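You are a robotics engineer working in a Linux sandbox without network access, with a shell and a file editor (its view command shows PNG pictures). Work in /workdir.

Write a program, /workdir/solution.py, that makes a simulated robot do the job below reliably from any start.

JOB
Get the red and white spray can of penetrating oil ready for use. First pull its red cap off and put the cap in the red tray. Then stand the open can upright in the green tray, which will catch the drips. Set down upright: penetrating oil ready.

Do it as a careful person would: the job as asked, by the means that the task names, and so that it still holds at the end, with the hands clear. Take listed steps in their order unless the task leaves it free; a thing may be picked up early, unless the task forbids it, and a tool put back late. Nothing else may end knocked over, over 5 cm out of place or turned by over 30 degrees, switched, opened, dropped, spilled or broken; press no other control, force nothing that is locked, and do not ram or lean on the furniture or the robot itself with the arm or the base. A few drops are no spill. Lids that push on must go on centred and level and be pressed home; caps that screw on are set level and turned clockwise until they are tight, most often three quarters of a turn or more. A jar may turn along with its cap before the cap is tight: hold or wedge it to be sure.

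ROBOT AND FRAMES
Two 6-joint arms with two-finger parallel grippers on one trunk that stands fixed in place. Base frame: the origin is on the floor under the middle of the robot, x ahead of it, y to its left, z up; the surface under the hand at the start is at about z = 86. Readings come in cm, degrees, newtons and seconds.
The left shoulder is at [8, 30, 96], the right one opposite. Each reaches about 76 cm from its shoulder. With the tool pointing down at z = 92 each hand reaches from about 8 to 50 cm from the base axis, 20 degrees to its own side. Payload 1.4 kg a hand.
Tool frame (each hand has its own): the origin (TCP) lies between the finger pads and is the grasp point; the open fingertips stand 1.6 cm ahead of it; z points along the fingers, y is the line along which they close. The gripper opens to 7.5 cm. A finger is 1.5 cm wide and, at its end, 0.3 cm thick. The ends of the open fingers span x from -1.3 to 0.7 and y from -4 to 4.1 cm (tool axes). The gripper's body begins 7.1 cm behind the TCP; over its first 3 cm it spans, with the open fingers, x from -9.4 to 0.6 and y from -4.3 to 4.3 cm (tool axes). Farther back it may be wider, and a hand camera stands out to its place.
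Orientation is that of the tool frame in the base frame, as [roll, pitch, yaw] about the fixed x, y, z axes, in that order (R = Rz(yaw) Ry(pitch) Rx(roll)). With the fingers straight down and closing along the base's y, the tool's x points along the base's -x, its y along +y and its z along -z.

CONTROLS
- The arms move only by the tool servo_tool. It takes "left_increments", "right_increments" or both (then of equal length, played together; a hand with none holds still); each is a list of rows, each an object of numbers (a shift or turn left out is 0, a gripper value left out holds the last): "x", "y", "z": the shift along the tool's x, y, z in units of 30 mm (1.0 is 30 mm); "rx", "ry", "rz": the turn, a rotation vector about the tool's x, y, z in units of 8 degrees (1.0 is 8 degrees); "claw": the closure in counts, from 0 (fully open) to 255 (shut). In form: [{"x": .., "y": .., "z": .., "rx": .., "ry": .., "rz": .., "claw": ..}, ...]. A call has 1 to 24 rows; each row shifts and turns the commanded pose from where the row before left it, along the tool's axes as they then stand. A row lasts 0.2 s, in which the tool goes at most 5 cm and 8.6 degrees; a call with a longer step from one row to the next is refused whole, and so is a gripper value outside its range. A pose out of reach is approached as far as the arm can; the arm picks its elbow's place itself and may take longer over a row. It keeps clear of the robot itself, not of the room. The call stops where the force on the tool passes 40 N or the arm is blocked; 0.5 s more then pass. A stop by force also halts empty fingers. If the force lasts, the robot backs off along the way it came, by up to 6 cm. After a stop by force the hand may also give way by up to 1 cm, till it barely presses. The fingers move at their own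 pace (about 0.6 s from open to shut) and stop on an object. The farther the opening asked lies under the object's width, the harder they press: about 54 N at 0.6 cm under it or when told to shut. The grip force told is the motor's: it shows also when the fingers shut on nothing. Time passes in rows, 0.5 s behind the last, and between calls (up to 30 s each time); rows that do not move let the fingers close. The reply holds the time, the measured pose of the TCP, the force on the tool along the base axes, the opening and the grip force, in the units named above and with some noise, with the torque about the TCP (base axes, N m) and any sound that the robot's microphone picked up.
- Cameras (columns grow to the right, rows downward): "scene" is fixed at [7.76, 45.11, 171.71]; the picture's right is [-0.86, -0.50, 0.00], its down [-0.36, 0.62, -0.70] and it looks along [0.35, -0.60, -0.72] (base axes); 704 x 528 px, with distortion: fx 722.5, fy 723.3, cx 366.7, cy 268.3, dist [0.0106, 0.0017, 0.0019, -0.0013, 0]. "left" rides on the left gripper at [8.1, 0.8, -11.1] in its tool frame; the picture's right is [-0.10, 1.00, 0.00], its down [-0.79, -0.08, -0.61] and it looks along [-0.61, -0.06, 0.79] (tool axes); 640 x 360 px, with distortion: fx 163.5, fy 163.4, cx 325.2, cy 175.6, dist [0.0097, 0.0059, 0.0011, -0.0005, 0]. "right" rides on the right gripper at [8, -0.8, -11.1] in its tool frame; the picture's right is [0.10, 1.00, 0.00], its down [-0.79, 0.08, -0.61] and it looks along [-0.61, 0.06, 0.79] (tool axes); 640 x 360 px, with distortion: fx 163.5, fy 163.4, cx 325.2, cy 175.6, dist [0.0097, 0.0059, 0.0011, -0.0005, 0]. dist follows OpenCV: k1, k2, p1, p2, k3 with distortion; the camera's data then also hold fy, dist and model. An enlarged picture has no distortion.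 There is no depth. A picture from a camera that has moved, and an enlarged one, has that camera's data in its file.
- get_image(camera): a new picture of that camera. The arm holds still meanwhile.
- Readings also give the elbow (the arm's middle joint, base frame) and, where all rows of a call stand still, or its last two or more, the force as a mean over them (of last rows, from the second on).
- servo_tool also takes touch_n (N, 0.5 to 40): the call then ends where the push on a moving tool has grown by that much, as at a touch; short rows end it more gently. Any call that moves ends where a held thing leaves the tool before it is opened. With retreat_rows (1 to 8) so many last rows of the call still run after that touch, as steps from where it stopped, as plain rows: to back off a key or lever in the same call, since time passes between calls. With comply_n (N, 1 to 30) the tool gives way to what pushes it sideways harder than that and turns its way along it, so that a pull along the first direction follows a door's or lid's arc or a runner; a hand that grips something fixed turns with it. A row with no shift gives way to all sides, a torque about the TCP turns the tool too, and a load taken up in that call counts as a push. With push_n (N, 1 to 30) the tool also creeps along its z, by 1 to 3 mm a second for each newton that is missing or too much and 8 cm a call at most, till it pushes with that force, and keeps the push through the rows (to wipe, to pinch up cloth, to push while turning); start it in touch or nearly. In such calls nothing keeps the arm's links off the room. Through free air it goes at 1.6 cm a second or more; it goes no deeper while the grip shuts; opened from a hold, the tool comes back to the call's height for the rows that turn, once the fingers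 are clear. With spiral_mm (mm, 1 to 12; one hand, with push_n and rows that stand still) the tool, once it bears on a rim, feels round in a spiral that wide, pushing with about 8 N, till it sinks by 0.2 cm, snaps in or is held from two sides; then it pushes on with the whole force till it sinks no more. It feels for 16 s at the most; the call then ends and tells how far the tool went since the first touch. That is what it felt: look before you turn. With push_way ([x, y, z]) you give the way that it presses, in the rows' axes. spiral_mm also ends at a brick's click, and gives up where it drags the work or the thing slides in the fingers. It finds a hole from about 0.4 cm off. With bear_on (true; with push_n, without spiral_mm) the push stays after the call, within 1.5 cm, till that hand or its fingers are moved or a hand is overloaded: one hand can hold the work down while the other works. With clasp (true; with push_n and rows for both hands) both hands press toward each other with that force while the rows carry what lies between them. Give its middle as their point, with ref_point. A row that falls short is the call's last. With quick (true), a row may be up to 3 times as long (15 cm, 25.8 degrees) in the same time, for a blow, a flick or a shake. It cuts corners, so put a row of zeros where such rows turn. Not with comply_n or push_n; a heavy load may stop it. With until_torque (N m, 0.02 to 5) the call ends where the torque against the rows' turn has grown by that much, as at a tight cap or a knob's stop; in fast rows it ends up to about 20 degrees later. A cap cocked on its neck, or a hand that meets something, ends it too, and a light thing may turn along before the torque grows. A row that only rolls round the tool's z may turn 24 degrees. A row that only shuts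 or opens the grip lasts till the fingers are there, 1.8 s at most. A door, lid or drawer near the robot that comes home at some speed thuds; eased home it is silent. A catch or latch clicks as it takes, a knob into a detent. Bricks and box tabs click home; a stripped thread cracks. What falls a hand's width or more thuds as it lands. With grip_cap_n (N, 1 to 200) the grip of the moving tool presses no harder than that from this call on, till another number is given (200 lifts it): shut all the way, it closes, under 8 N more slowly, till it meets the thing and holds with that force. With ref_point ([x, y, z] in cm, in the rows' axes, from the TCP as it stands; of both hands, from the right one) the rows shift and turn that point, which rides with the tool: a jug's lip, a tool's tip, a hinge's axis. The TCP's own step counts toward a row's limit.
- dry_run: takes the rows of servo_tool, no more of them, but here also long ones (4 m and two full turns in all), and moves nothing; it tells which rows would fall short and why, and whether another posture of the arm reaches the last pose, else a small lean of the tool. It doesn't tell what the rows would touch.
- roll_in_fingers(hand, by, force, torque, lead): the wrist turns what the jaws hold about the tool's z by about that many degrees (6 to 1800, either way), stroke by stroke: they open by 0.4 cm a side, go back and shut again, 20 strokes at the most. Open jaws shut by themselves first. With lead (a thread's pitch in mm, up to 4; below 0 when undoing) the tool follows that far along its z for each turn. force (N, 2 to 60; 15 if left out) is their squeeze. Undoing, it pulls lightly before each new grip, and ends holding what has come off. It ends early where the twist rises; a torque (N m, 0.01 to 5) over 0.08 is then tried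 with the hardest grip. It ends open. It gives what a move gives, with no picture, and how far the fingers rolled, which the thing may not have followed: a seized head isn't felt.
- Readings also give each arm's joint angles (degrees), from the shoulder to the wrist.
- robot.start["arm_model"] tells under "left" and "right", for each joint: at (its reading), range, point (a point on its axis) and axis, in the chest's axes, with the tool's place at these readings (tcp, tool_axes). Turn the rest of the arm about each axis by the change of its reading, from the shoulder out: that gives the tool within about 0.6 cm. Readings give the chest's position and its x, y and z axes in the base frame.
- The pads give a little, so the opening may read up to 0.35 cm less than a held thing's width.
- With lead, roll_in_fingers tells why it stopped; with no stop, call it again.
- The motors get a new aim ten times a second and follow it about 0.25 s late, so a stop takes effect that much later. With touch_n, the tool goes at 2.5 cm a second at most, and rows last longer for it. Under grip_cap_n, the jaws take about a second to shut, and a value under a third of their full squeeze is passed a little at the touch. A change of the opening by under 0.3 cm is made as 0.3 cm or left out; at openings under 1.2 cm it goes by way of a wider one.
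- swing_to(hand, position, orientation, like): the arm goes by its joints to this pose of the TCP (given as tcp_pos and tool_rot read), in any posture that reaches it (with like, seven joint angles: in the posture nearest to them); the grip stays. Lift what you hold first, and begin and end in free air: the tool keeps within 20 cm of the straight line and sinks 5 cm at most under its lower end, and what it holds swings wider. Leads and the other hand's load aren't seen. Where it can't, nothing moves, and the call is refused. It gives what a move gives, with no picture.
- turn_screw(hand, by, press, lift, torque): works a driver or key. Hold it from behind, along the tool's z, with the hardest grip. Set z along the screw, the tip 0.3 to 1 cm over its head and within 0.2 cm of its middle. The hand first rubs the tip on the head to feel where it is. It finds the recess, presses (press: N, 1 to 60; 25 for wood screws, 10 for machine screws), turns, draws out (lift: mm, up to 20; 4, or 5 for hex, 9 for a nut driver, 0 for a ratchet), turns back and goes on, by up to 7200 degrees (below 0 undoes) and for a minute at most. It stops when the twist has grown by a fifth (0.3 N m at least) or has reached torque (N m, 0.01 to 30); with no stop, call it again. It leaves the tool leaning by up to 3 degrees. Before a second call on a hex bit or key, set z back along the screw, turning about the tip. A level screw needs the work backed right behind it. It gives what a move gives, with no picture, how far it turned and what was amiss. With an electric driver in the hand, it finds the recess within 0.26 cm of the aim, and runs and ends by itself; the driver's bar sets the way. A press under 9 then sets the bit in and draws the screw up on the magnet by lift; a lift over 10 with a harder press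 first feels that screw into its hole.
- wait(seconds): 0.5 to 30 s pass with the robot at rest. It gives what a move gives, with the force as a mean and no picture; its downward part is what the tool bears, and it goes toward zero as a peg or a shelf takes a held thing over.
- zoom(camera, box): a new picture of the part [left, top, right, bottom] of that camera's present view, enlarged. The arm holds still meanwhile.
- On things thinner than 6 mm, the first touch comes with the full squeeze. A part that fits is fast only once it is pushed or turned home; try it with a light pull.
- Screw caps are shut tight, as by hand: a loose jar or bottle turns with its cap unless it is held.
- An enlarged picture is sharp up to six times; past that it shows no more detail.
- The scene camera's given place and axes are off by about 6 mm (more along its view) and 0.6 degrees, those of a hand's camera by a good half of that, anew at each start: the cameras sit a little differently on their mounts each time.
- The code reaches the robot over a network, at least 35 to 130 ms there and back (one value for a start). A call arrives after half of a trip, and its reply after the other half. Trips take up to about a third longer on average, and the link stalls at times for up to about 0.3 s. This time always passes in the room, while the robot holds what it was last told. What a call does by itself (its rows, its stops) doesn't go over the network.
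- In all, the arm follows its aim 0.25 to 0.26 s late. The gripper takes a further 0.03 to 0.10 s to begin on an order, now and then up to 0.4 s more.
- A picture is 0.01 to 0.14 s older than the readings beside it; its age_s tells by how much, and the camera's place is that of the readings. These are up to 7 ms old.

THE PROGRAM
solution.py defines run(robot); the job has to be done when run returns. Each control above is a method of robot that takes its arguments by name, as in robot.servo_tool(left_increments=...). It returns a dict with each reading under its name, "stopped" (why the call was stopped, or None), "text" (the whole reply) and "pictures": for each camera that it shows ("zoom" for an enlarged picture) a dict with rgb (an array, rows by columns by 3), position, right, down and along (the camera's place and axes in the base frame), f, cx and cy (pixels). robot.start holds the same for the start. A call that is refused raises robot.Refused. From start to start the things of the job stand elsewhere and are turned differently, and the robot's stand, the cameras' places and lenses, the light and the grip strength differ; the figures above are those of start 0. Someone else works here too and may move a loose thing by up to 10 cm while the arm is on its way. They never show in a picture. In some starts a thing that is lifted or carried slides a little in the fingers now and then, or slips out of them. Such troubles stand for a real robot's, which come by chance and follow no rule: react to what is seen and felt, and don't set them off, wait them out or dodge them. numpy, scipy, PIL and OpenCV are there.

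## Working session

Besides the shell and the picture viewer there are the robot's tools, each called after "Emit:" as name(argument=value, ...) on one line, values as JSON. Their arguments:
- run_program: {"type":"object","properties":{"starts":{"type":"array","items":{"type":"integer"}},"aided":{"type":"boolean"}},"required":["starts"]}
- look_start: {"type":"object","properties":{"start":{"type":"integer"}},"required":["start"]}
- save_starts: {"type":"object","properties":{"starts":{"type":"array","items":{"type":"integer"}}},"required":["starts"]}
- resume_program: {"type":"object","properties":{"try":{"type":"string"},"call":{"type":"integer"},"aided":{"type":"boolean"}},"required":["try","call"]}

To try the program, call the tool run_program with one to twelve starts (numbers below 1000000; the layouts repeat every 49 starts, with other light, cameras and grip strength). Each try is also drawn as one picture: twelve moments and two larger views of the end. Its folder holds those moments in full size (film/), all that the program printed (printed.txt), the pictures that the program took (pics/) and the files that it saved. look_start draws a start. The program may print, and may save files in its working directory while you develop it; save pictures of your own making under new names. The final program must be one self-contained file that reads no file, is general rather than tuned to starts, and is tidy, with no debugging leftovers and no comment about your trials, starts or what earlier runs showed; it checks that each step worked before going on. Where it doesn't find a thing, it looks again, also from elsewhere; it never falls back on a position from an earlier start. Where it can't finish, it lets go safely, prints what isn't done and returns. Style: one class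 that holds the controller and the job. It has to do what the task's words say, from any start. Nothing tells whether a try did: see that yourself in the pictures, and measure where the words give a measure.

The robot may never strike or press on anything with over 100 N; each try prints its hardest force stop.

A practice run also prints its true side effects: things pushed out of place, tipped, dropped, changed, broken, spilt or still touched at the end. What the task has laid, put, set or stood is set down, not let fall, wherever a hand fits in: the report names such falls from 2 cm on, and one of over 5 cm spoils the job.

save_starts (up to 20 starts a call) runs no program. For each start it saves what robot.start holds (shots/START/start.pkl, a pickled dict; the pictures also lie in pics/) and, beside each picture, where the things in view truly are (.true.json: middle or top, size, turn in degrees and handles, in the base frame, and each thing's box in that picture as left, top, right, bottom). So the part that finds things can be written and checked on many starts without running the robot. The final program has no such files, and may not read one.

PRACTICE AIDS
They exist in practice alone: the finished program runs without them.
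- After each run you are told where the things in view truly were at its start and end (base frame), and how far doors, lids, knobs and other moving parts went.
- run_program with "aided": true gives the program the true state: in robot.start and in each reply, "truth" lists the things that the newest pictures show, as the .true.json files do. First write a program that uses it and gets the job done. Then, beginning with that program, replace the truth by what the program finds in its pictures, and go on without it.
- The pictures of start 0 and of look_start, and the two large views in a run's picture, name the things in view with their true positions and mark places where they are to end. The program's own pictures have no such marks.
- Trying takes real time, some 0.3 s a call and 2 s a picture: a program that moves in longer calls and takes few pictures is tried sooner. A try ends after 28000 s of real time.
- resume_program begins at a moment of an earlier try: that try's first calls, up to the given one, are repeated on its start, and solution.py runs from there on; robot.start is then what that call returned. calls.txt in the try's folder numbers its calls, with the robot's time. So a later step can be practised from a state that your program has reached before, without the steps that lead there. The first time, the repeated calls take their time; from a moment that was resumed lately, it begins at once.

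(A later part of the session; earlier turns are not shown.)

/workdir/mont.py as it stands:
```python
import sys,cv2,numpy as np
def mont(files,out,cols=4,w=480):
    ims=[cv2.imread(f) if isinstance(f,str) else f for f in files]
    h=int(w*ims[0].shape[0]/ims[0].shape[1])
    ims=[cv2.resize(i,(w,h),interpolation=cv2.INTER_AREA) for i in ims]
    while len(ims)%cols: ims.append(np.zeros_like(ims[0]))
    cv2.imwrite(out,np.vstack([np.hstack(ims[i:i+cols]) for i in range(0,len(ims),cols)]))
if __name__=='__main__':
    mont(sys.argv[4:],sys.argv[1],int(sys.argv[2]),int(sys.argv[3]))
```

```bash
cd /workdir && cat src/30_plan.py src/90_dev.py
```

```text
    # ------------------------------------------------------------------ planning

    @staticmethod
    def forward(heading):
        heading = np.radians(heading)
        return np.stack([np.cos(heading), np.sin(heading), np.zeros_like(heading)], -1)

    def tool_axes(self, heading, pitch):
        """The tool's axes, as columns, with the fingers pointing this way and closing level."""
        pitch = np.radians(pitch)[..., None]
        z = self.forward(heading) * np.cos(pitch) - UP * np.sin(pitch)
        y = np.broadcast_to(self.forward(np.add(heading, 90)), z.shape)
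        return np.stack([np.cross(y, z), y, z], -1)

    @staticmethod
    def slack(hand, position, tool):
        """Degrees left to the nearest joint limit at this pose; below zero it is out of reach."""
        upper, lower, link = 26.4, 25.23, 7.4
        x, y, z = np.moveaxis(tool, -1, 0)
        wrist = position - 16.64 * z - 4.38 * x - [6, 30 * SIDE[hand], 96]
        out = np.hypot(wrist[..., 0], wrist[..., 1])
        radial = wrist * [1, 1, 0] / out[..., None]
        swing = np.arcsin(np.clip((z * np.cross(UP, radial)).sum(-1), -1, 1))
        dip = np.arctan2(-z[..., 2], (z * radial).sum(-1))
        u, v = out - 2 - link * np.cos(dip), wrist[..., 2] + link * np.sin(dip)
        bend = np.arccos(np.clip((u * u + v * v - upper ** 2 - lower ** 2) / (2 * upper * lower), -1, 1))
        shoulder = np.arctan2(u, v) - np.arctan2(lower * np.sin(bend), upper + lower * np.cos(bend))
        unrolled = -np.sin(dip)[..., None] * radial - np.cos(dip)[..., None] * UP
        roll = np.arctan2((y * unrolled).sum(-1), (x * unrolled).sum(-1))
        swing, dip, bend, shoulder, roll = np.degrees(np.broadcast_arrays(swing, dip, bend, shoulder, roll))
        return np.min([4 * (upper + lower - np.hypot(u, v)), 2 * (80 - abs(swing)), 118 - abs(roll),
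                       88 - abs(dip + 76.2 - shoulder - bend), 156 - bend, shoulder + 88], 0)

    def tray_distance(self, points, colours=TRAYS):
        """How far points lie, seen from above, from the nearest of these trays."""
        distances = []
        for colour in colours:
            tray = self.known[colour]
            beyond = np.abs((points - tray['place']) @ tray['turn'])[..., :2] - TRAY.max()
            distances.append(np.linalg.norm(np.maximum(beyond, 0), axis=-1))
        return np.min(distances, 0)

    def camera_room(self, position, tool, run_up=0.0):
        """The room between the trays and a hand's camera, which hangs under the level hand."""
        corner = position + tool @ CAMERA_CORNER
        back = tool[..., 2] * [1, 1, 0]
        beside = np.minimum(self.tray_distance(corner), self.tray_distance(corner - run_up * back))
        return np.maximum(beside - 1.8, 1.6 * (corner[..., 2] - BENCH - TRAY_RIM))

    def map_bench(self, view, can):
        """Maps how far each spot lies inside the bench's edge, and where it isn't seen to be free."""
        ticks = np.arange(-50.0, 51.0)
        ground = MIDDLE + np.stack(np.meshgrid(ticks, ticks, [0.0]), -1)[:, :, 0]
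        bare = self.sample(view['bench'], self.project(view, ground)[0]) > 0.4
        hidden = self.tray_distance(ground) < 1.0
        sure = ndimage.binary_opening(bare, iterations=3) | (self.tray_distance(ground) == 0)
        top = np.zeros(bare.shape, np.uint8)
        cv2.fillConvexPoly(top, cv2.convexHull(np.int32(np.argwhere(sure)[:, ::-1])), 1)
        for height in np.arange(0, CAN_TOP + 1):
            sight = ground + (view['eye'] - ground) * height / (view['eye'][2] - BENCH)
            hidden |= np.linalg.norm((sight - can)[..., :2], axis=-1) < RADIUS + 1
            if height <= TRAY_RIM:
                hidden |= self.tray_distance(sight) < 1.0
        doubtful = ndimage.binary_opening((top > 0) & ~bare & ~hidden, np.ones((2, 2)))
        self.inside_edge = ndimage.distance_transform_edt(top)
        self.clutter = ndimage.uniform_filter(doubtful.astype(float), 9)

    def on_map(self, layer, points):
        return self.sample(layer, (points - MIDDLE)[..., :2] + 50)

    def plan_grasp(self, hand, foot, pitch, height):
        """The best heading from which to take a standing thing: (score, heading)."""
        headings = -SIDE[hand] * np.arange(-50.0, 126.0, 5.0)
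        tool = self.tool_axes(headings, pitch)
        grip = foot + UP * height
        stand_off = grip - 12 * self.forward(headings) + 5 * UP
        slack = np.minimum(self.slack(hand, grip, tool), self.slack(hand, stand_off, tool) + 5)
        score = np.minimum(np.minimum(slack / 15, self.camera_room(grip, tool, 4.0) / 3.5), 1)
        score -= self.on_map(self.clutter, grip + tool @ CAMERA_CORNER) * 0.3
        return headings, score

    def plan_pull(self, foot, pitch, height, heading=None):
        """Where the can should stand, and how the hands should face, to pull the cap off."""
        spots = np.vstack([foot, self.grid(np.array([48.0, 4.0, foot[2]]), 22, 1.5)])
        shift = np.linalg.norm(spots - foot, axis=1)
        room = np.minimum(self.tray_distance(spots) - RADIUS, self.on_map(self.inside_edge, spots) - RADIUS)
        cost = 0.2 + 0.004 * shift + 0.6 * self.on_map(self.clutter, spots)
        room[0], cost[0] = np.inf, 0.0
        headings = np.arange(65.0, 121.0, 4.0)[:, None]
        right = self.tool_axes(headings, pitch)
        grip = spots + UP * height
        comfort = np.minimum(self.slack('right', grip, right) / 15, room / 3.5)
        comfort = np.minimum(comfort, self.camera_room(grip, right) / 3.5)
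        cost = cost + 0.3 * self.on_map(self.clutter, grip + right @ CAMERA_CORNER)
        best = {'score': -np.inf}
        for apart, left_pitch in ((180, 35), (180, 27), (170, 35), (170, 27), (160, 27)):
            left = self.tool_axes(headings - apart, left_pitch)
            cap = spots + UP * (SEAM + CAP_GRIP)
            slack = np.min([self.slack('left', cap + lift * UP - back * self.forward(headings - apart), left)
                            for back, lift in ((0, 0), (0, 6), (10, 4))], 0)
            score = np.minimum(np.minimum(comfort, slack / 15), 1) - cost
            score -= 0.02 * (180 - apart) + 0.005 * (35 - left_pitch)
            i, j = np.unravel_index(np.argmax(score), score.shape)
            if score[i, j] > best['score']:
                best = {'score': score[i, j], 'spot': spots[j], 'stay': j == 0, 'right': headings[i, 0],
                        'left': headings[i, 0] - apart, 'left pitch': left_pitch}
        return best


import pickle, traceback
np.set_printoptions(precision=2, suppress=True, linewidth=200)


class Dev(OilCanJob):
    def __init__(self, robot):
        super().__init__(robot)
        self.pics, self.lines = [], []
        self.calls = 0

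    def log(self, text):
        self.lines.append(f'{self.now["time"]:6.1f} {text}')

    def note(self, view, kind, place, turn, seen, score):
        entry = self.pics[view['index']]
        entry['fits'].append((kind, {'place': place, 'turn': turn, 'seen': seen, 'score': score}))
        name = {'can': 'penetrating oil can', 'open can': 'penetrating oil can', 'cap': 'lid', 'red': 'red reject tray', 'green': 'green pass tray'}[kind]
        true = [t for t in entry['truth'] or [] if t['name'] == name]
        err = place - (np.array(true[0]['centre']) - [0, 0, true[0]['size'][2] / 2]) if true else ''
        err = f'{err} tilt {true[0].get("tilt")}' if true and true[0].get('tilt') else err
        self.log(f'  #{view["index"]} {view["camera"]} {kind} {place} up {np.degrees(turn[:2, 2]).round(1)} seen {seen:.2f} score {score if score is None else round(score, 2)} err {err}')

    def make_view(self, picture, camera, about):
        view = super().make_view(picture, camera, about)
        view['index'] = len(self.pics)
        self.pics.append(dict(pic=picture, cam=camera, tag=f'{self.now["time"]:.0f}s', truth=self.robot.truth, mount=self.mount[camera], about=about, fits=[],
                              held=dict(self.held), read={k: v for k, v in self.now.items() if k not in ('pictures', 'truth')}))
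        return view

    def send(self, hand, rows, **options):
        result = super().send(hand, rows, **options)
        L = self.now
        extra = [l for l in L['text'].split('\n') if l and not l.startswith(('time', 'left_', 'right_', 'chest', 'left joints', 'right joints'))]
        p, R = self.pose(hand)
        aim = getattr(self, 'wanted', None); self.wanted = None
        self.log(f'c{self.robot.count} {hand[0]} {p} h{self.heading(hand):.0f} p{-np.degrees(np.arcsin(R[2, 2])):.0f} r{np.degrees(np.arcsin(R[2, 1])):.0f} ' + (f'e{p - aim} ' if aim is not None else '')
                 + f'F{np.array(L[hand + "_contact_force"]).round(0)} gap {L[hand + "_finger_gap"]} g{L[hand + "_grasp_force"]:.0f} {options.get("push_n", "")} {str(extra)[:260] if extra else ""}')
        return result

    def move(self, hand, position, *a, **k):
        self.wanted = position
        return super().move(hand, position, *a, **k)


class Spy:
    def __init__(self, robot):
        self.inner, self.truth, self.count = robot, None, 0

    def __getattr__(self, name):
        value = getattr(self.inner, name)
        if name in ('start', 'Refused'):
            return value

        def call(**k):
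            reply = value(**k)
            self.count += 1
            self.truth = reply.get('truth')
            return reply
        return call


def run(robot):
    job = Dev(Spy(robot))
    try:
        job.run()
    except Exception:
        job.log(traceback.format_exc()); print("CRASH", traceback.format_exc()[-200:])
    pickle.dump(job.pics, open('log.pkl', 'wb'))
    open('log.txt', 'w').write('\n'.join(job.lines) + '\n')
```

```bash
cd /workdir && cat src/40_job.py
```

```text
    def plan_put(self, hand, colour, pitch, height):
        """The heading from which a hand best puts its load into a tray."""
        headings = -SIDE[hand] * np.arange(-50.0, 126.0, 5.0)
        tool, ahead = self.tool_axes(headings, pitch), self.forward(headings)
        grip = self.known[colour]['place'] + UP * (height + TRAY_FLOOR)
        slack = np.min([self.slack(hand, grip - back * ahead + up * UP, tool)
                        for back, up in ((0, 0), (0, 5), (7, 5))], 0)
        score = np.minimum(np.minimum(slack / 25, self.camera_room(grip, tool, 2.0) / 3.5), 1)
        if hand == 'left':
            beside = self.known['open can']['place'] - grip
            nearest = np.clip(ahead @ beside, -30, -4)[:, None] * ahead
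            score = np.minimum(score, (np.linalg.norm((beside - nearest)[:, :2], axis=1) - 10) / 3.5)
        score -= 0.002 * np.abs(headings - self.heading(hand))
        self.log(f'put {hand} {score.max():.2f} at {headings[np.argmax(score)]}')  # DEBUG
        return headings[np.argmax(score)]

    # ------------------------------------------------------------------ looking

    def look(self, camera, about=MIDDLE):
        picture = self.robot.get_image(camera=camera)['pictures'][camera]
        return self.make_view(picture, camera, about)

    def calibrate(self, hand):
        """Raises the hand and finds out from its fingertips where its camera really sits."""
        self.shift(hand, up=9)
        for heading, pitch in ((0.0, 15.0), (-25.0, 5.0), (20.0, 0.0)):
            self.go(hand, np.array([36.0, 30.0 * SIDE[hand], 112.0]),
                    self.tool_axes(heading * SIDE[hand], pitch))
            picture = self.robot.zoom(camera=hand, box=[205, 110, 445, 245])['pictures']['zoom']
            offset = self.mount_offset(self.make_view(picture, hand, MIDDLE), *self.pose(hand))
            self.log(f'mount {hand} {offset}')  # DEBUG
            if offset is not None:
                self.mount[hand] = offset
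                break
        self.park(hand)

    def glance(self, kinds):
        """Brings up to date those of these things that the scene camera shows clearly."""
        view = self.look('scene')
        for kind in kinds:
            thing = self.locate(view, kind, np.r_[self.known[kind]['place'][:2], BENCH], 14)
            if thing and thing['score'] > 0.6 and thing['seen'] > 0.35:
                self.known[kind] = thing

    def survey(self, kind):
        """With the hands free, finds the can and the trays anew, and maps the bench."""
        found = {}
        scene = self.look('scene')
        for camera in ('scene', 'right', 'left'):
            missing = [name for name in (kind, *TRAYS) if name not in found or found[name]['score'] < 0.6]
            if not missing:
                break
            view = scene
            if camera in SIDE:
                side = SIDE[camera]
                self.go(camera, np.array([29.0, 24.0 * side, 107.0]), self.tool_axes(-35.0 * side, 50.0))
                view = self.look(camera)
                self.park(camera)
            for name in missing:
                thing = self.locate(view, name, MIDDLE, 45)
                if thing and (name not in found or thing['score'] > found[name]['score'] + 0.2):
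                    found[name] = thing
        if len(found) < 3:
            raise RuntimeError('the can or a tray is not in sight')
        self.known.update(found)
        self.map_bench(scene, found[kind]['place'])

    def in_hand(self, hand):
        """Where the thing in this hand is now."""
        position, tool = self.pose(hand)
        return {'place': position + tool @ self.held[hand]['place'], 'turn': tool @ self.held[hand]['turn']}

    def note_grip(self, hand, thing):
        position, tool = self.pose(hand)
        self.held[hand] = {'place': (thing['place'] - position) @ tool, 'turn': tool.T @ thing['turn']}

    def check_grip(self, hand):
        """Looks whether the load still sits well in the fingers, and notes how; returns the view."""
        kind, mark = ('cap', CAP_HEIGHT / 2) if hand == 'left' else ('open can', np.mean(BAND))
        if not self.gripping(hand):
            raise RuntimeError(f'the {hand} hand has lost its load')
        view = self.look(hand, self.in_hand(hand)['place'])
        thing = self.follow(view, kind, self.in_hand(hand), 0.6, 3)
        self.log(f'grip {hand}: ' + (f'red {self.redness(view, thing, mark):.2f} moved {(thing["place"] - self.in_hand(hand)["place"]) @ self.yawed(self.heading(hand))}' if thing else 'none'))  # DEBUG
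        if thing is None or self.redness(view, thing, mark) < 0.65:
            raise RuntimeError(f'the load has slid in the {hand} hand')
        if np.linalg.norm(thing['place'] - self.in_hand(hand)['place']) > 0.4:
            self.note_grip(hand, thing)
        return view

    # ------------------------------------------------------------------ taking and putting

    def take(self, hand, kind, heading, pitch, height, force):
        """Closes in on a standing thing, looking after each step, and shuts the fingers on it."""
        frame = self.yawed(heading)

        def goal(thing, back, up):
            tool = self.tool_axes(heading, max(pitch, min(pitch + 1.8 * up, 25.0)))
            return (thing['place'] + thing['turn'] @ frame @ [-back - SHORT, 0, height + up],
                    thing['turn'] @ tool)

        expected = {'place': self.known[kind]['place'], 'turn': self.level(hand, heading)}
        self.go(hand, *goal(expected, 13, 5.5))
        if hand == 'right':
            room = self.camera_room(*goal(expected, 0, 0), 4.0)
            self.glance(TRAYS)
            if self.camera_room(*goal(expected, 0, 0), 4.0) < min(room - 1, 1.5):
                raise RuntimeError('a tray has been moved into the way')
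        thing = self.locate(self.look(hand, expected['place']), kind, expected['place'], 14)
        if thing is None or np.linalg.norm((thing['place'] - expected['place'])[:2]) > 4.5:
            raise RuntimeError(f'the {kind} is not where it was')
        for back, up, tolerance in ((7, 2.8, 1.5), (4, 0.5, 0.6), (2.2, 0, 0.3), (0.9, 0, 0.3), (0, 0, 0.4)):
            for _ in range(3):
                if not self.move(hand, *goal(thing, back, up), speed=6):
                    raise RuntimeError(f'the way to the {kind} is blocked')
                view = self.look(hand, thing['place'])
                thing = self.follow(view, kind, thing, 0.25 + back / 12, 0.6 + back / 5)
                if thing is None or max(self.redness(view, thing, z) for z in (np.mean(BAND), SEAM + 1.5)) < 0.5:
                    raise RuntimeError(f'the {kind} has been moved')
                error = (goal(thing, back, up)[0] - self.pose(hand)[0]) @ frame
                self.log(f'stage {back} error {error}')  # DEBUG
                if (np.abs(error) < tolerance + np.array([back / 3, 0, back / 4 + 0.15])).all():
                    break
        if not self.shut_hand(hand, force):
            raise RuntimeError(f'the fingers missed the {kind}')
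        self.upright[hand] = thing['turn'][:, 2] @ frame
        self.note_grip(hand, thing)
        self.held[hand]['place'][1] = self.held[hand]['turn'][1, 2] * -height

    def grip_pitch(self, hand):
        return np.degrees(np.arcsin(-self.held[hand]['turn'][2, 2]))

    def hold_at(self, hand, foot, heading, lean=0.0):
        """The tool's pose that has the held thing at this place, upright or leaning forward."""
        held = self.held[hand]
        tool = self.tool_axes(0.0, self.grip_pitch(hand))
        righting = Rotation.align_vectors([self.upright[hand]], [tool @ held['turn'][:, 2]])[0]
        tool = (Rotation.from_euler('yz', [lean, heading], degrees=True) * righting).as_matrix() @ tool
        return foot - tool @ held['place'], tool

    def set_down(self, hand, foot, heading, lean=0.0):
        """Lowers the held thing till it stands, and makes sure that it isn't on a rim."""
        for height in (2.0, 0.6):
            self.move(hand, *self.hold_at(hand, foot + height * UP, heading, lean), speed=5)
        self.sink(hand, 3)
        self.log(f'set down error {self.in_hand(hand)["place"] - foot}')  # DEBUG
        if self.in_hand(hand)['place'][2] > foot[2] + 1.5:
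            raise RuntimeError('the load came down on something')

    def carry_can(self, foot, heading, lean=0.0):
        """Carries the can to hover over a place, as low as the trays on the way allow."""
        start, facing = self.in_hand('right')['place'], self.heading('right')
        share = np.linspace(0, 1, 20)
        path = start + share[:, None] * (foot - start)
        tools = self.tool_axes(facing + share * (heading - facing), self.grip_pitch('right'))
        room = min((self.tray_distance(path) - RADIUS).min(),
                   self.camera_room(path - tools @ self.held['right']['place'] + UP, tools).min())
        lift = 1.5 if room > 2.0 else TRAY_RIM + 1.7
        self.go('right', *self.hold_at('right', start + lift * UP, facing), within=0.8, speed=6)
        self.check_grip('right')
        self.go('right', *self.hold_at('right', foot + lift * UP, heading, lean), speed=10)
        return self.check_grip('right')

    def withdraw(self, hand):
        """Opens the fingers and draws them back to where the camera shows what they left."""
        self.open_hand(hand)
        position, tool = self.pose(hand)
        heading, pitch = self.heading(hand), np.degrees(np.arcsin(-tool[2, 2]))
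        self.move(hand, position - 3.5 * self.forward(heading) + 2.5 * UP, speed=4)
        self.go(hand, position - 10 * self.forward(heading) + 6.5 * UP, self.tool_axes(heading, max(pitch, 25)))

    def put_aside(self, hand):
        """Stands the load on the nearest free spot of the bench, by feel."""
        foot, heading = self.in_hand(hand)['place'], self.heading(hand)
        spots = self.grid(foot, 20, 1.0)
        room = np.minimum(self.tray_distance(spots), self.on_map(self.inside_edge, spots) + 1) - RADIUS
        room = np.minimum(room, self.camera_room(*self.hold_at(hand, spots * [1, 1, 0] + BENCH * UP, heading)))
        if hand == 'left':
            room = np.minimum(room, np.linalg.norm((spots - self.known['open can']['place'])[:, :2], axis=1) - 12)
        cost = np.linalg.norm(spots - foot, axis=1) + 10 * np.maximum(1.5 - room, 0)
        spot = spots[np.argmin(cost + 20 * self.on_map(self.clutter, spots))]
        if np.linalg.norm(spot - foot) > 2:
            for place in (foot, spot):
                self.go(hand, *self.hold_at(hand, place + 3 * UP, heading), speed=8)
        self.move(hand, self.pose(hand)[0], self.hold_at(hand, spot, heading)[1])
        self.sink(hand, 25)

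    def let_go(self):
        """Sets down what the hands hold and parks them."""
        for hand in SIDE:
            if self.held[hand] and self.gripping(hand) and (self.uncapped or hand == 'right'):
                self.put_aside(hand)
            if self.pose(hand)[0][0] > 28:
                self.withdraw(hand)
            self.park(hand)

    # ------------------------------------------------------------------ the job

    def hold_can(self):
        """Takes the can with the right hand and stands it where both hands reach it well."""
        self.survey('can')
        foot = self.known['can']['place']
        options = []
        for pitch, height in CAN_GRIPS:
            plan = self.plan_pull(foot, pitch, height)
            headings, scores = self.plan_grasp('right', foot, pitch, height)
            turn = np.abs(headings - plan['right'])
            scores = scores - 0.003 * turn + 0.4 * (plan['stay'] & (turn < 3) & (scores > 0.4))
            total = min(plan['score'], scores.max()) + 0.2 * scores.max() - 0.04 * pitch
            options.append((total, pitch, height, headings[np.argmax(scores)]))
        _, pitch, height, heading = max(options)
        self.take('right', 'can', heading, pitch, height, 200)
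        self.glance(('can', *TRAYS))
        foot = self.known['can']['place']
        plan = self.plan_pull(foot, pitch, height)
        self.log(f'plan {pitch} {height} pick {heading} {plan}')  # DEBUG
        if not plan['stay'] or abs(heading - plan['right']) > 7:
            heading = plan['right']
            spot = self.in_hand('right')['place'] + plan['spot'] - foot
            self.carry_can(spot, heading)
            self.set_down('right', spot, heading)
            self.check_grip('right')
        self.known['can'] = self.known['open can'] = self.in_hand('right')
        return plan['left'], plan['left pitch']

    def pull_cap(self, heading, pitch):
        """Pulls the cap straight up, holding the can down as hard as the pull needs."""
        stand = self.pose('right')
        self.bear_down(8, stand)
        self.take('left', 'can', heading, pitch, SEAM + CAP_GRIP, 35)
        can = self.in_hand('left')
        up = can['turn'][:, 2]
        self.note_grip('left', {'place': can['place'] + SEAM * up, 'turn': can['turn']})
        start, tool = self.pose('left')
        for force in (14, 19, 24, 28, 28):
            self.bear_down(force, stand)
            self.move('left', start + 1.6 * up, tool, speed=2.5)
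            self.log(f'right at {self.pose("right")[0] - stand[0]} F {self.now["right_contact_force"]}')  # DEBUG
            if 'pop' in self.now['text']:
                self.uncapped = True
                break
        if self.uncapped:
            self.go('left', start + 5.5 * up, tool, within=0.8, speed=4)
        self.bear_down(1, stand)
        if not self.uncapped:
            raise RuntimeError('the cap did not come off')
        self.check_grip('left')

    def stow_cap(self):
        self.glance(TRAYS)
        lean = max(0.0, 32 - self.grip_pitch('left'))
        heading = self.plan_put('left', 'red', self.grip_pitch('left') + lean, CAP_GRIP)
        tray = self.known['red']
        self.shift('left', back=9)
        self.go('left', *self.hold_at('left', tray['place'] + 5.5 * UP - 5 * self.forward(heading), heading, lean))
        tray = self.locate(self.check_grip('left'), 'red', tray['place'], 14)
        if tray is None:
            raise RuntimeError('the red tray is not in sight')
        self.upright['left'] = tray['turn'][:, 2] @ self.yawed(heading)
        self.go('left', *self.hold_at('left', tray['place'] + 4.7 * UP, heading, lean), speed=6)
        tray = self.follow(self.look('left', tray['place']), 'red', tray, 0.5, 1.5)
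        if tray is None:
            raise RuntimeError('the red tray has been moved')
        self.set_down('left', tray['place'] + TRAY_FLOOR * UP, heading, lean)
        if not self.gripping('left'):
            raise RuntimeError('the cap slipped from the fingers')
        cap = self.in_hand('left')
        self.withdraw('left')
        tray = self.locate(self.look('left', cap['place']), 'red', cap['place'], 6)
        self.cap_stowed = bool(tray) and np.linalg.norm((tray['place'] - cap['place'])[:2]) < 4
        self.park('left')

    def stand_can(self):
        self.glance(TRAYS)
        heading = self.plan_put('right', 'green', self.grip_pitch('right'), 8.3)
        lean = max(0.0, 20 - self.grip_pitch('right'))
        tray = {'place': np.r_[self.known['green']['place'][:2], self.in_hand('right')['place'][2]],
                'turn': self.level('right', heading) @ self.known['green']['turn']}
        view = self.carry_can(tray['place'] - 6.5 * self.forward(heading), heading, lean)
        self.glance(('green',))
        tray = self.follow(view, 'green', tray, 1.2, 2) or tray
        self.move('right', *self.hold_at('right', tray['place'] + 4.5 * UP, heading), speed=6)
        self.check_grip('right')
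        self.look('scene')  # DEBUG
        self.set_down('right', tray['place'] + TRAY_FLOOR * UP, heading)
        can = self.in_hand('right')
        self.withdraw('right')
        view = self.look('right', can['place'])
        tray = self.locate(view, 'green', can['place'], 6)
        self.locate(view, 'open can', can['place'], 3)
        self.can_stood = bool(tray) and np.linalg.norm((tray['place'] - can['place'])[:2]) < 4
        self.park('right')
        view = self.look('scene')  # DEBUG
        self.locate(view, 'open can', np.r_[can['place'][:2], BENCH], 6)  # DEBUG

    def fetch_can(self):
        self.survey('open can')
        pitch, height = CAN_GRIPS[0]
        headings, scores = self.plan_grasp('right', self.known['open can']['place'], pitch, height)
        self.take('right', 'open can', headings[np.argmax(scores - 0.002 * np.abs(headings - 40))], pitch, height, 200)

    def work(self):
        if not self.uncapped:
            self.pull_cap(*self.hold_can())
        if not self.cap_stowed:
            if not self.held['left']:
                return  # DEBUG
            self.stow_cap()
        if self.cap_stowed:
            if not self.held['right']:
                self.fetch_can()
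            self.stand_can()

    def run(self):
        for hand in SIDE:
            self.calibrate(hand)
        for _ in range(4):
            try:
                self.work()
            except (RuntimeError, self.robot.Refused) as setback:
                print(f'Setback: {setback}.')
                self.log(f'SETBACK {setback}')  # DEBUG
                self.let_go()
            if self.can_stood:
                print('Done.')
                return
        print('FAILED')


def run(robot):
    OilCanJob(robot).run()
```

```bash
cd /workdir && ls runs | tail -20 && cut -c1-230 runs/010_start3/log.txt | head -120
```

```text
007_start30
007_start33
007_start34
007_start5
008_start10
009_start0
009_start1
009_start2
009_start22
009_start3
009_start6
010_start1
010_start2
010_start22
010_start3
010_start4
010_start5
010_start6
010_start7
010_start8
   1.6 c1 l [39.58 30.02 96.99] h-0 p89 r-0 e[-0.19  0.08 -0.51] F[-2. -1. -2.] gap 7.5 g0  
   5.5 c2 l [ 35.98  30.02 112.39] h-0 p15 r0 e[-0.02  0.02  0.39] F[ 1. -1.  1.] gap 7.5 g0  
   5.5 mount left [0.28 0.12 0.21]
   7.8 c4 l [ 26.05  31.78 103.81] h0 p44 r-0 e[ 0.05 -0.22 -0.19] F[ 0. -2. -2.] gap 7.5 g0  
   9.4 c5 r [ 39.32 -29.61  96.95] h1 p88 r0 e[-0.08  0.1  -0.44] F[-1. -0. -3.] gap 7.5 g0  
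  13.4 c6 r [ 35.81 -30.06 112.41] h-0 p14 r-0 e[-0.19 -0.06  0.41] F[ 1. -0.  2.] gap 7.5 g0  
  13.4 mount right [-0.39  0.21  1.12]
  15.7 c8 r [ 26.11 -32.16 103.76] h-0 p45 r0 e[ 0.11 -0.16 -0.24] F[1. 2. 1.] gap 7.5 g0  
  15.7   #2 scene can [49.8   3.82 86.  ] up [0. 0.] seen 0.89 score 0.99 err [-0.    0.62  0.  ]
  15.7   #2 scene red [57.16 20.49 86.  ] up [-0.  0.] seen 1.00 score 1.0 err [-0.04  0.79 -0.  ]
  15.7   #2 scene green [ 53.32 -14.28  86.  ] up [-0.  0.] seen 0.98 score 0.98 err [ 0.02  0.62 -0.  ]
  19.6 c10 r [ 42.66  -8.08 101.1 ] h59 p26 r1 e[-0.39 -0.21 -0.  ] F[-3. -1. -3.] gap 7.5 g0  
  19.6   #3 scene red [57.16 20.5  86.  ] up [-0.  0.] seen 1.00 score 1.0 err [-0.04  0.8  -0.  ]
  19.6   #3 scene green [ 53.32 -14.28  86.  ] up [-0.  0.] seen 0.96 score 0.98 err [ 0.02  0.62 -0.  ]
  19.6   #4 right can [49.44  3.01 84.29] up [3.7 1.7] seen 0.90 score 0.97 err [-0.36 -0.19 -1.71]
  22.2 c13 r [46.36 -2.91 97.25] h61 p23 r2 e[-0.15  0.2   0.16] F[-4. -3.  0.] gap 7.5 g0  
  22.2   #5 right can [49.76  2.92 84.6 ] up [3.6 1.9] seen 0.88 score None err [-0.04 -0.28 -1.4 ]
  22.2 stage 7 error [ 0.   -0.5   0.17]
  23.9 c15 r [48.36 -0.68 95.04] h60 p19 r2 e[ 0.22 -0.04  0.09] F[-3. -2.  1.] gap 7.5 g0  
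  23.9   #6 right can [49.98  2.96 84.74] up [3.4 1.9] seen 0.77 score None err [ 0.18 -0.24 -1.26]
  23.9 stage 4 error [0.06 0.07 0.04]
  25.2 c17 r [49.13  1.03 94.42] h60 p18 r2 e[-0.07  0.08 -0.05] F[-6. -3.  0.] gap 7.5 g0  
  25.2   #7 right can [50.08  2.95 84.82] up [3.1 1.7] seen 0.58 score None err [ 0.28 -0.25 -1.18]
  25.2 stage 2.2 error [-0.05 -0.17  0.13]
  26.4 c19 r [49.99  2.03 94.65] h60 p18 r2 e[0.09 0.   0.17] F[-4. -3.  0.] gap 7.5 g0  
  26.4   #8 right can [50.13  3.04 84.86] up [2.5 2. ] seen 0.39 score None err [ 0.33 -0.16 -1.14]
  26.4 stage 0.9 error [ 0.04  0.2  -0.13]
  27.7 c21 r [50.36  3.01 94.6 ] h60 p18 r1 e[0.07 0.07 0.13] F[-4. -3. -0.] gap 7.5 g0  
  27.7   #9 right can [50.16  3.05 84.96] up [2.5 1.9] seen 0.27 score None err [ 0.36 -0.15 -1.04]
  27.7 SETBACK the can has been moved
  28.9 c23 l [ 25.98  32.02 103.83] h-0 p45 r0 e[-0.02  0.02 -0.17] F[ 0. -2. -2.] gap 7.5 g0  
  30.1 c24 r [50.37  3.03 94.61] h60 p18 r1 F[-3. -3.  0.] gap 7.5 g0  
  32.1 c25 r [48.88  0.45 96.72] h60 p18 r1 e[ 0.25  0.45 -0.39] F[ 4.  3. -1.] gap 7.5 g0  
  33.4 c26 r [ 44.99  -5.79 100.45] h60 p26 r0 e[-0.4  -0.15 -0.66] F[ 0.  0. -3.] gap 7.5 g0  
  36.8 c27 r [ 26.36 -32.15 104.07] h0 p44 r0 e[ 0.36 -0.15  0.07] F[-1. -2. -5.] gap 7.5 g0  
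  36.8   #10 scene can [49.8   3.82 86.  ] up [0. 0.] seen 0.89 score 0.99 err [-0.    0.62  0.  ]
  36.8   #10 scene red [57.16 20.5  86.  ] up [-0.  0.] seen 1.00 score 1.0 err [-0.04  0.8  -0.  ]
  36.8   #10 scene green [ 53.32 -14.29  86.  ] up [-0.  0.] seen 0.98 score 0.98 err [ 0.02  0.61 -0.  ]
  40.7 c29 r [ 42.58  -8.15 101.12] h59 p25 r0 e[-0.47 -0.28  0.02] F[-2. -2.  0.] gap 7.5 g0  
  40.7   #11 scene red [57.16 20.5  86.  ] up [-0.  0.] seen 1.00 score 1.0 err [-0.04  0.8  -0.  ]
  40.7   #11 scene green [ 53.32 -14.28  86.  ] up [-0. -0.] seen 0.98 score 0.99 err [ 0.02  0.62 -0.  ]
  40.7   #12 right can [49.47  2.99 84.29] up [3.7 1.7] seen 0.90 score 0.97 err [-0.33 -0.21 -1.71]
  43.3 c32 r [46.49 -3.14 97.44] h61 p23 r2 e[-0.04  0.    0.35] F[-5. -3. -1.] gap 7.5 g0  
  43.3   #13 right can [49.75  2.95 84.61] up [3.5 1.8] seen 0.88 score None err [-0.05 -0.25 -1.39]
  43.3 stage 7 error [ 0.14 -0.25 -0.02]
  44.9 c34 r [48.49 -0.53 95.41] h60 p19 r2 e[0.36 0.09 0.46] F[-2. -2.  1.] gap 7.5 g0  
  44.9   #14 right can [50.    2.94 84.74] up [3.3 1.9] seen 0.75 score None err [ 0.2  -0.26 -1.26]
  44.9 stage 4 error [-0.15  0.09 -0.33]
  46.2 c36 r [48.94  0.83 94.14] h60 p19 r2 e[-0.27 -0.1  -0.34] F[-4. -3.  2.] gap 7.5 g0  
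  46.2   #15 right can [50.08  2.96 84.81] up [3.  1.8] seen 0.57 score None err [ 0.28 -0.24 -1.19]
  46.2 stage 2.2 error [ 0.23 -0.22  0.39]
  47.5 c38 r [50.1   2.14 94.63] h60 p18 r2 e[0.21 0.09 0.17] F[-4. -3.  1.] gap 7.5 g0  
  47.5   #16 right can [50.1   3.02 84.91] up [2.5 2.1] seen 0.41 score None err [ 0.3  -0.18 -1.09]
  47.5 stage 0.9 error [-0.12  0.25 -0.06]
  48.7 c40 r [50.32  3.04 94.7 ] h60 p18 r1 e[0.05 0.1  0.18] F[-2. -2.  0.] gap 7.5 g0  
  48.7   #17 right can [50.14  3.06 84.9 ] up [2.6 2.1] seen 0.27 score None err [ 0.34 -0.14 -1.1 ]
  48.7 stage 0 error [-0.04 -0.03 -0.19]
  50.8 c42 r [50.36  3.04 94.71] h60 p18 r1 F[-3. -2.  1.] gap 6.51 g59  
  50.8   #18 scene can [49.77  3.89 86.  ] up [0. 0.] seen 0.63 score 0.65 err [-0.03  0.69  0.  ]
  50.8   #18 scene red [57.16 20.5  86.  ] up [-0.  0.] seen 1.00 score 1.0 err [-0.04  0.8  -0.  ]
  50.8   #18 scene green [ 53.33 -14.29  86.  ] up [-0.  0.] seen 0.97 score 0.99 err [ 0.03  0.61 -0.  ]
  50.8 plan 15.0 9.6 pick 60.0 {'score': np.float64(0.5867515322898791), 'spot': array([49.77,  3.89, 86.  ]), 'stay': np.True_, 'right': np.float64(101.0), 'left': np.float64(-79.0), 'left pitch': 35}
  52.3 c44 r [50.42  3.04 94.84] h60 p19 r2 e[ 0.06  0.   -1.37] F[ 1. -1. -3.] gap 6.51 g59  
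  53.4 c45 r [50.02  2.94 94.95] h59 p20 r2 e[-0.34 -0.1  -1.26] F[ 2.  0. -4.] gap 6.51 g59  
  54.6 c46 r [50.04  2.9  95.28] h59 p20 r2 e[-0.32 -0.14 -0.93] F[ 3.  1. -4.] gap 6.51 g58  
  54.6   #19 right open can [49.44  2.77 85.48] up [4.6 1.9] seen 0.38 score None err [ 0.14 -0.43 -0.92] tilt 2
  54.6 grip right: red 0.13 moved [-0.01  0.08  0.  ]
  54.6 SETBACK the load has slid in the right hand
  55.8 c48 l [ 26.01  31.99 103.94] h-0 p45 r0 e[ 0.01 -0.01 -0.06] F[-1.  1. -2.] gap 7.5 g0  
  57.0 c49 r [49.88  2.77 94.92] h59 p19 r2 e[-0.16 -0.13 -0.36] F[ 5.  2. -2.] gap 6.51 g59  
  58.2 c50 r [49.95  2.85 95.08] h59 p18 r2 e[0.07 0.08 0.66] F[ 2.  1. -3.] gap 6.51 g59  
  59.5 c51 r [50.46  3.11 96.08] h59 p16 r0 F[ 1.  1. -3.] gap 7.5 g0  
  61.5 c52 r [ 48.91   0.51 100.15] h60 p13 r-1 e[0.24 0.41 1.57] F[ 4.  3. -1.] gap 7.5 g0  
  62.9 c53 r [ 45.07  -5.71 102.02] h59 p26 r1 e[-0.28 -0.22 -0.56] F[-2.  1. -3.] gap 7.5 g0  
  66.2 c54 r [ 26.06 -32.13 103.89] h-0 p44 r0 e[ 0.06 -0.13 -0.11] F[ 3.  3. -1.] gap 7.5 g0  
  66.2   #20 scene can [49.14  3.73 86.  ] up [0. 0.] seen 0.89 score 0.99 err [-0.06  0.63  0.  ]
  66.2   #20 scene red [57.16 20.51 86.  ] up [-0.  0.] seen 1.00 score 1.0 err [-0.04  0.81 -0.  ]
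  66.2   #20 scene green [ 53.32 -14.28  86.  ] up [-0. -0.] seen 0.97 score 0.98 err [ 0.02  0.62 -0.  ]
  70.2 c56 r [ 42.86  -7.69 102.05] h59 p28 r1 e[-0.22 -0.31  0.24] F[-3. -3. -1.] gap 7.5 g0  
  70.2   #21 scene red [57.16 20.51 86.  ] up [-0.  0.] seen 1.00 score 1.0 err [-0.04  0.81 -0.  ]
  70.2   #21 scene green [ 53.33 -14.28  86.  ] up [-0. -0.] seen 0.98 score 0.99 err [ 0.03  0.62 -0.  ]
  70.2   #22 right can [48.71  2.81 84.34] up [3.8 1.9] seen 0.92 score 0.94 err [-0.49 -0.29 -1.66]
  72.7 c59 r [46.02 -2.97 98.02] h61 p23 r1 e[0.22 0.31 0.85] F[-1. -2.  2.] gap 7.5 g0  
  72.7   #23 right can [49.08  2.78 84.61] up [3.5 1.8] seen 0.76 score None err [-0.12 -0.32 -1.39]
  72.7 stage 7 error [-0.26 -0.24 -0.61]
  74.3 c61 r [47.66 -0.81 95.03] h60 p19 r2 e[ 0.21 -0.02  0.09] F[ 1. -0.  3.] gap 7.5 g0  
  74.3   #24 right can [49.32  2.84 84.72] up [3.4 1.9] seen 0.77 score None err [ 0.12 -0.26 -1.28]
  74.3 stage 4 error [0.08 0.03 0.02]
  75.6 c63 r [48.16  0.61 93.69] h60 p19 r3 e[-0.38 -0.21 -0.76] F[-2. -2.  3.] gap 7.5 g0  
  75.6   #25 right can [49.46  2.83 84.8 ] up [3.  1.9] seen 0.59 score None err [ 0.26 -0.27 -1.2 ]
  75.6 stage 2.2 error [ 0.4  -0.3   0.84]
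  76.9 c65 r [48.66  0.9  94.53] h60 p18 r2 e[ 0.04  0.09 -0.  ] F[-3. -2. -0.] gap 7.5 g0  
  76.9   #26 right can [49.47  2.85 84.82] up [2.9 1.8] seen 0.58 score None err [ 0.27 -0.25 -1.18]
  76.9 stage 2.2 error [-0.1  -0.01  0.01]
  78.2 c67 r [49.33  1.89 94.85] h60 p18 r1 e[ 0.07 -0.05  0.38] F[-4. -3. -1.] gap 7.5 g0  
  78.2   #27 right can [49.48  2.93 84.91] up [2.6 2. ] seen 0.42 score None err [ 0.28 -0.17 -1.09]
  78.2 stage 0.9 error [ 0.09  0.19 -0.28]
  79.4 c69 r [49.65  2.9  94.41] h60 p18 r1 e[-0.01  0.06 -0.11] F[-4. -3.  0.] gap 7.5 g0  
  79.4   #28 right can [49.51  2.94 84.87] up [2.7 2. ] seen 0.29 score None err [ 0.31 -0.16 -1.13]
  79.4 SETBACK the can has been moved
  80.8 c71 l [ 26.04  32.05 103.97] h-0 p45 r0 e[ 0.04  0.05 -0.03] F[-1. -2. -1.] gap 7.5 g0  
  81.9 c72 r [49.65  2.92 94.42] h60 p18 r1 F[-3. -2.  1.] gap 7.5 g0  
  83.9 c73 r [48.16  0.38 96.61] h60 p18 r1 e[ 0.26  0.49 -0.31] F[ 4.  3. -1.] gap 7.5 g0  
  85.2 c74 r [ 44.63  -5.99 100.44] h60 p25 r0 e[-0.03 -0.25 -0.48] F[ 1.  1. -2.] gap 7.5 g0  
  88.6 c75 r [ 25.99 -32.1  104.23] h0 p45 r0 e[-0.01 -0.1   0.23] F[ 1.  1. -2.] gap 7.5 g0  
  88.6   #29 scene can [49.12  3.69 86.  ] up [0. 0.] seen 0.94 score 0.99 err [0.02 0.59 0.  ]
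  88.6   #29 scene red [57.16 20.5  86.  ] up [-0.  0.] seen 1.00 score 1.0 err [-0.04  0.8  -0.  ]
  88.6   #29 scene green [ 53.32 -14.28  86.  ] up [-0.  0.] seen 0.98 score 0.97 err [ 0.02  0.62 -0.  ]
  92.6 c77 r [ 42.65  -7.73 101.89] h59 p29 r1 e[-0.41 -0.31  0.08] F[-3. -1. -2.] gap 7.5 g0  
  92.6   #30 scene red [57.16 20.52 86.  ] up [-0.  0.] seen 1.00 score 1.0 err [-0.04  0.82 -0.  ]
  92.6   #30 scene green [ 53.32 -14.29  86.  ] up [-0.  0.] seen 0.99 score 0.99 err [ 0.02  0.61 -0.  ]
  92.6   #31 right can [48.69  2.78 84.35] up [3.7 1.8] seen 0.92 score 0.92 err [-0.41 -0.32 -1.65]
  95.0 c80 r [46.1  -3.14 97.88] h61 p23 r1 e[0.33 0.18 0.71] F[-0. -1.  2.] gap 7.5 g0  
  95.0   #32 right can [49.07  2.76 84.59] up [3.5 1.7] seen 0.78 score None err [-0.03 -0.34 -1.41]
  95.0 stage 7 error [-0.19 -0.09 -0.49]
  96.7 c82 r [47.67 -0.83 95.1 ] h60 p19 r2 e[ 0.23 -0.01  0.18] F[0. 0. 1.] gap 7.5 g0  
  96.7   #33 right can [49.3   2.79 84.72] up [3.3 1.9] seen 0.76 score None err [ 0.2  -0.31 -1.28]
  96.7 stage 4 error [ 0.04  0.06 -0.04]
  97.9 c84 r [48.08  0.56 93.92] h60 p19 r2 e[-0.43 -0.22 -0.53] F[-4. -2.  2.] gap 7.5 g0  
  97.9   #34 right can [49.39  2.81 84.82] up [3.2 1.8] seen 0.56 score None err [ 0.29 -0.29 -1.18]
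```

```bash
cd /workdir && cat fv.py; ls runs/010_start3; cat runs/010_start3/printed.txt
```

```text
# fv.py RUN cols idx... : logged pictures with their fits
from off import *
import sys
from mont import mont
G,new=load(); run=sys.argv[1]; L=pickle.load(open(f'runs/{run}/log.pkl','rb')); cols=int(sys.argv[2]); ims=[]
for i in map(int,sys.argv[3:]):
    e=L[i]; J=new(); J.mount[e['cam']]=e['mount']; v=J.make_view(e['pic'],e['cam'],e['about'])
    im=draw(J,v,e['fits'],2)
    im=im[:560,260:1020] if e['cam']!='scene' else cv2.resize(im,(760,560),interpolation=cv2.INTER_AREA)
    im=im.copy(); cv2.putText(im,f"{i} {e['cam']} {e['tag']}",(5,550),0,.8,(0,255,255),2); ims.append(im)
mont(ims,'v/a.png',cols,min(760,1900//cols))
calls.txt
film
film.png
log.pkl
log.txt
pics
printed.txt
solution.py
Setback: the can has been moved.
Setback: the load has slid in the right hand.
Setback: the can has been moved.
Setback: the load has slid in the right hand.
FAILED
```

```bash
cd /workdir && python fv.py 010_start3 3 6 7 8 9 17 19
```

```text
(no output)
```

View /workdir/v/a.png

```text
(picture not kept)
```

```bash
cd /workdir && grep -nE "SETBACK|grip |plan|put |set down|pop|open can|right at" runs/010_start5/log.txt | cut -c1-220; echo; grep -nE "SETBACK|grip |plan|put |set down|pop|right at" runs/010_start2/log.txt | cut -c1-200
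```

```text
35:  29.7 plan 9.0 8.3 pick 50.0 {'score': np.float64(0.7910894812241085), 'spot': array([46.5,  4. , 86. ]), 'stay': np.False_, 'right': np.float64(97.0), 'left': np.float64(-83.0), 'left pitch': 35}
39:  34.4   #11 right open can [44.24  2.61 89.34] up [1.6 2.6] seen 0.19 score None err [0.64 0.51 3.34] tilt 1
40:  34.4 grip right: red 0.27 moved [-0.29  0.13 -0.24]
41:  34.4 SETBACK the load has slid in the right hand
75:  59.9 plan 9.0 8.3 pick 50.0 {'score': np.float64(0.7859835665333983), 'spot': array([46.5,  4. , 86. ]), 'stay': np.False_, 'right': np.float64(97.0), 'left': np.float64(-83.0), 'left pitch': 35}
79:  65.0   #21 right open can [44.85  2.68 92.88] up [-2.  -1.2] seen 0.05 score None err [1.55 1.18 6.88]
80:  65.0 grip right: none
81:  65.0 SETBACK the load has slid in the right hand
115:  90.1 plan 9.0 8.3 pick 50.0 {'score': np.float64(0.7812595194104177), 'spot': array([46.5,  4. , 86. ]), 'stay': np.False_, 'right': np.float64(97.0), 'left': np.float64(-83.0), 'left pitch': 35}
118:  93.6   #31 right open can [43.22  1.3  90.27] up [1.8 1.3] seen 0.64 score None err [0.42 0.2  0.07] tilt 1
119:  93.6 grip right: red 1.00 moved [ 0.33  0.11 -0.05]
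122:  97.6   #32 right open can [46.44  5.42 90.4 ] up [-0.6  1.5] seen 0.61 score None err [ 0.64  0.72 -0.3 ]
123:  97.6 grip right: red 1.00 moved [ 0.43  0.03 -0.12]
129: 104.0 set down error [ 0.29  0.27 -0.15]
130: 104.0   #33 right open can [46.55  5.27 85.78] up [-1.8  0.9] seen 0.61 score None err [ 0.75  0.87 -0.32] tilt 2
131: 104.0 grip right: red 1.00 moved [0.04 0.02 0.01]
154: 127.1 c108 l [ 45.46   4.5  103.07] h-83 p39 r-1 e[ 0.22  0.02 -0.46] F[-7.  2. -4.] gap 6.49 g29  ['heard: pop']
155: 127.1 right at [-0.03  0.24 -0.2 ] F [0.3, -1.5, 13.8]
160: 133.4 grip left: red 0.86 moved [-0.16  0.23 -0.15]
163: 133.4 put left 0.96 at -60.0
167: 137.7 grip left: red 1.00 moved [ 0.84 -0.13 -0.27]
174: 143.2 set down error [ 0.52 -0.2   1.35]
182: 151.6 put right 0.58 at 50.0
186: 156.1   #46 right open can [46.84  5.4  90.7 ] up [-0.9  1.5] seen 0.59 score None err [ 0.64  0.8  -0.2 ] tilt 1
187: 156.1 grip right: red 1.00 moved [ 0.01  0.06 -0.  ]
189: 160.2   #47 right open can [ 37.64 -25.57  89.85] up [6.8 7.3] seen 0.64 score None err [-0.36 -0.77 -0.35] tilt 8
190: 160.2 grip right: red 1.00 moved [-0.14  0.11  0.1 ]
194: 162.0   #49 right open can [ 40.81 -20.68  90.31] up [1.2 1. ] seen 0.53 score None err [ 0.61  0.32 -0.39]
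195: 162.0 grip right: red 1.00 moved [-0.1   0.08  0.06]
201: 168.3 set down error [0.8  0.01 0.1 ]
206: 174.1   #51 right open can [ 41.37 -21.2   87.3 ] up [0.  1.9] seen 0.29 score 0.65 err [ 0.27 -0.1   0.9 ]
208: 177.2   #52 scene open can [ 41.76 -22.79  86.  ] up [ 0. -0.] seen 0.85 score 0.99 err [ 0.66 -1.69 -0.4 ]
209: 177.2   #53 scene open can [ 41.75 -22.78  86.  ] up [ 0. -0.] seen 0.84 score 0.99 err [ 0.65 -1.68 -0.4 ]
221: 191.8   #57 right open can [ 39.01 -11.17  89.96] up [2.1 0.9] seen 0.47 score 0.86 err [-2.09  9.93  3.56]
222: 191.8 SETBACK the open can is not where it was

35:  29.3 plan 9.0 8.3 pick 0.0 {'score': np.float64(0.7119225949327211), 'spot': array([46.5, 11.5, 86. ]), 'stay': np.False_, 'right': np.float64(105.0), 'left': np.float64(-75.0), 'left pitch': 35}
40:  33.8 grip right: red 0.97 moved [ 0.26  0.14 -0.06]
45:  41.6 grip right: red 0.00 moved [ 0.07  0.23 -0.08]
46:  41.6 SETBACK the load has slid in the right hand
82:  70.4 plan 9.0 8.3 pick 75.0 {'score': np.float64(0.7435251027658119), 'spot': array([48. , 11.5, 86. ]), 'stay': np.False_, 'right': np.float64(105.0), 'left': np.float64(-75.0), 'left pitch': 35
87:  74.4 grip right: red 0.95 moved [ 0.45 -0.1  -0.15]
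91:  77.8 grip right: red 0.92 moved [-0.14  0.06  0.02]
98:  84.7 set down error [0.41 0.16 0.  ]
100:  84.7 grip right: red 0.90 moved [-0.13  0.09  0.03]
123: 107.3 c89 l [ 48.92  12.74 104.28] h-75 p35 r2 e[ 0.52 -0.03 -0.48] F[-0. -0. -2.] gap 6.47 g33  ['heard: pop']
124: 107.3 right at [ 0.17  0.01 -0.12] F [1.5, -0.9, 13.4]
130: 113.9 grip left: red 1.00 moved [-0.06 -0.02 -0.28]
133: 113.9 put left 0.97 at -60.0
137: 117.9 grip left: red 1.00 moved [ 0.11 -0.05 -0.32]
145: 125.1 set down error [0.36 0.   0.4 ]
153: 133.4 put right 0.91 at 60.0
158: 137.7 grip right: red 0.97 moved [-0.07  0.03 -0.17]
161: 141.9 grip right: red 0.97 moved [ 0.09  0.17 -0.23]
166: 143.9 grip right: red 0.96 moved [ 0.12  0.16 -0.24]
171: 148.8 set down error [ 0.48 -0.    0.45]
```

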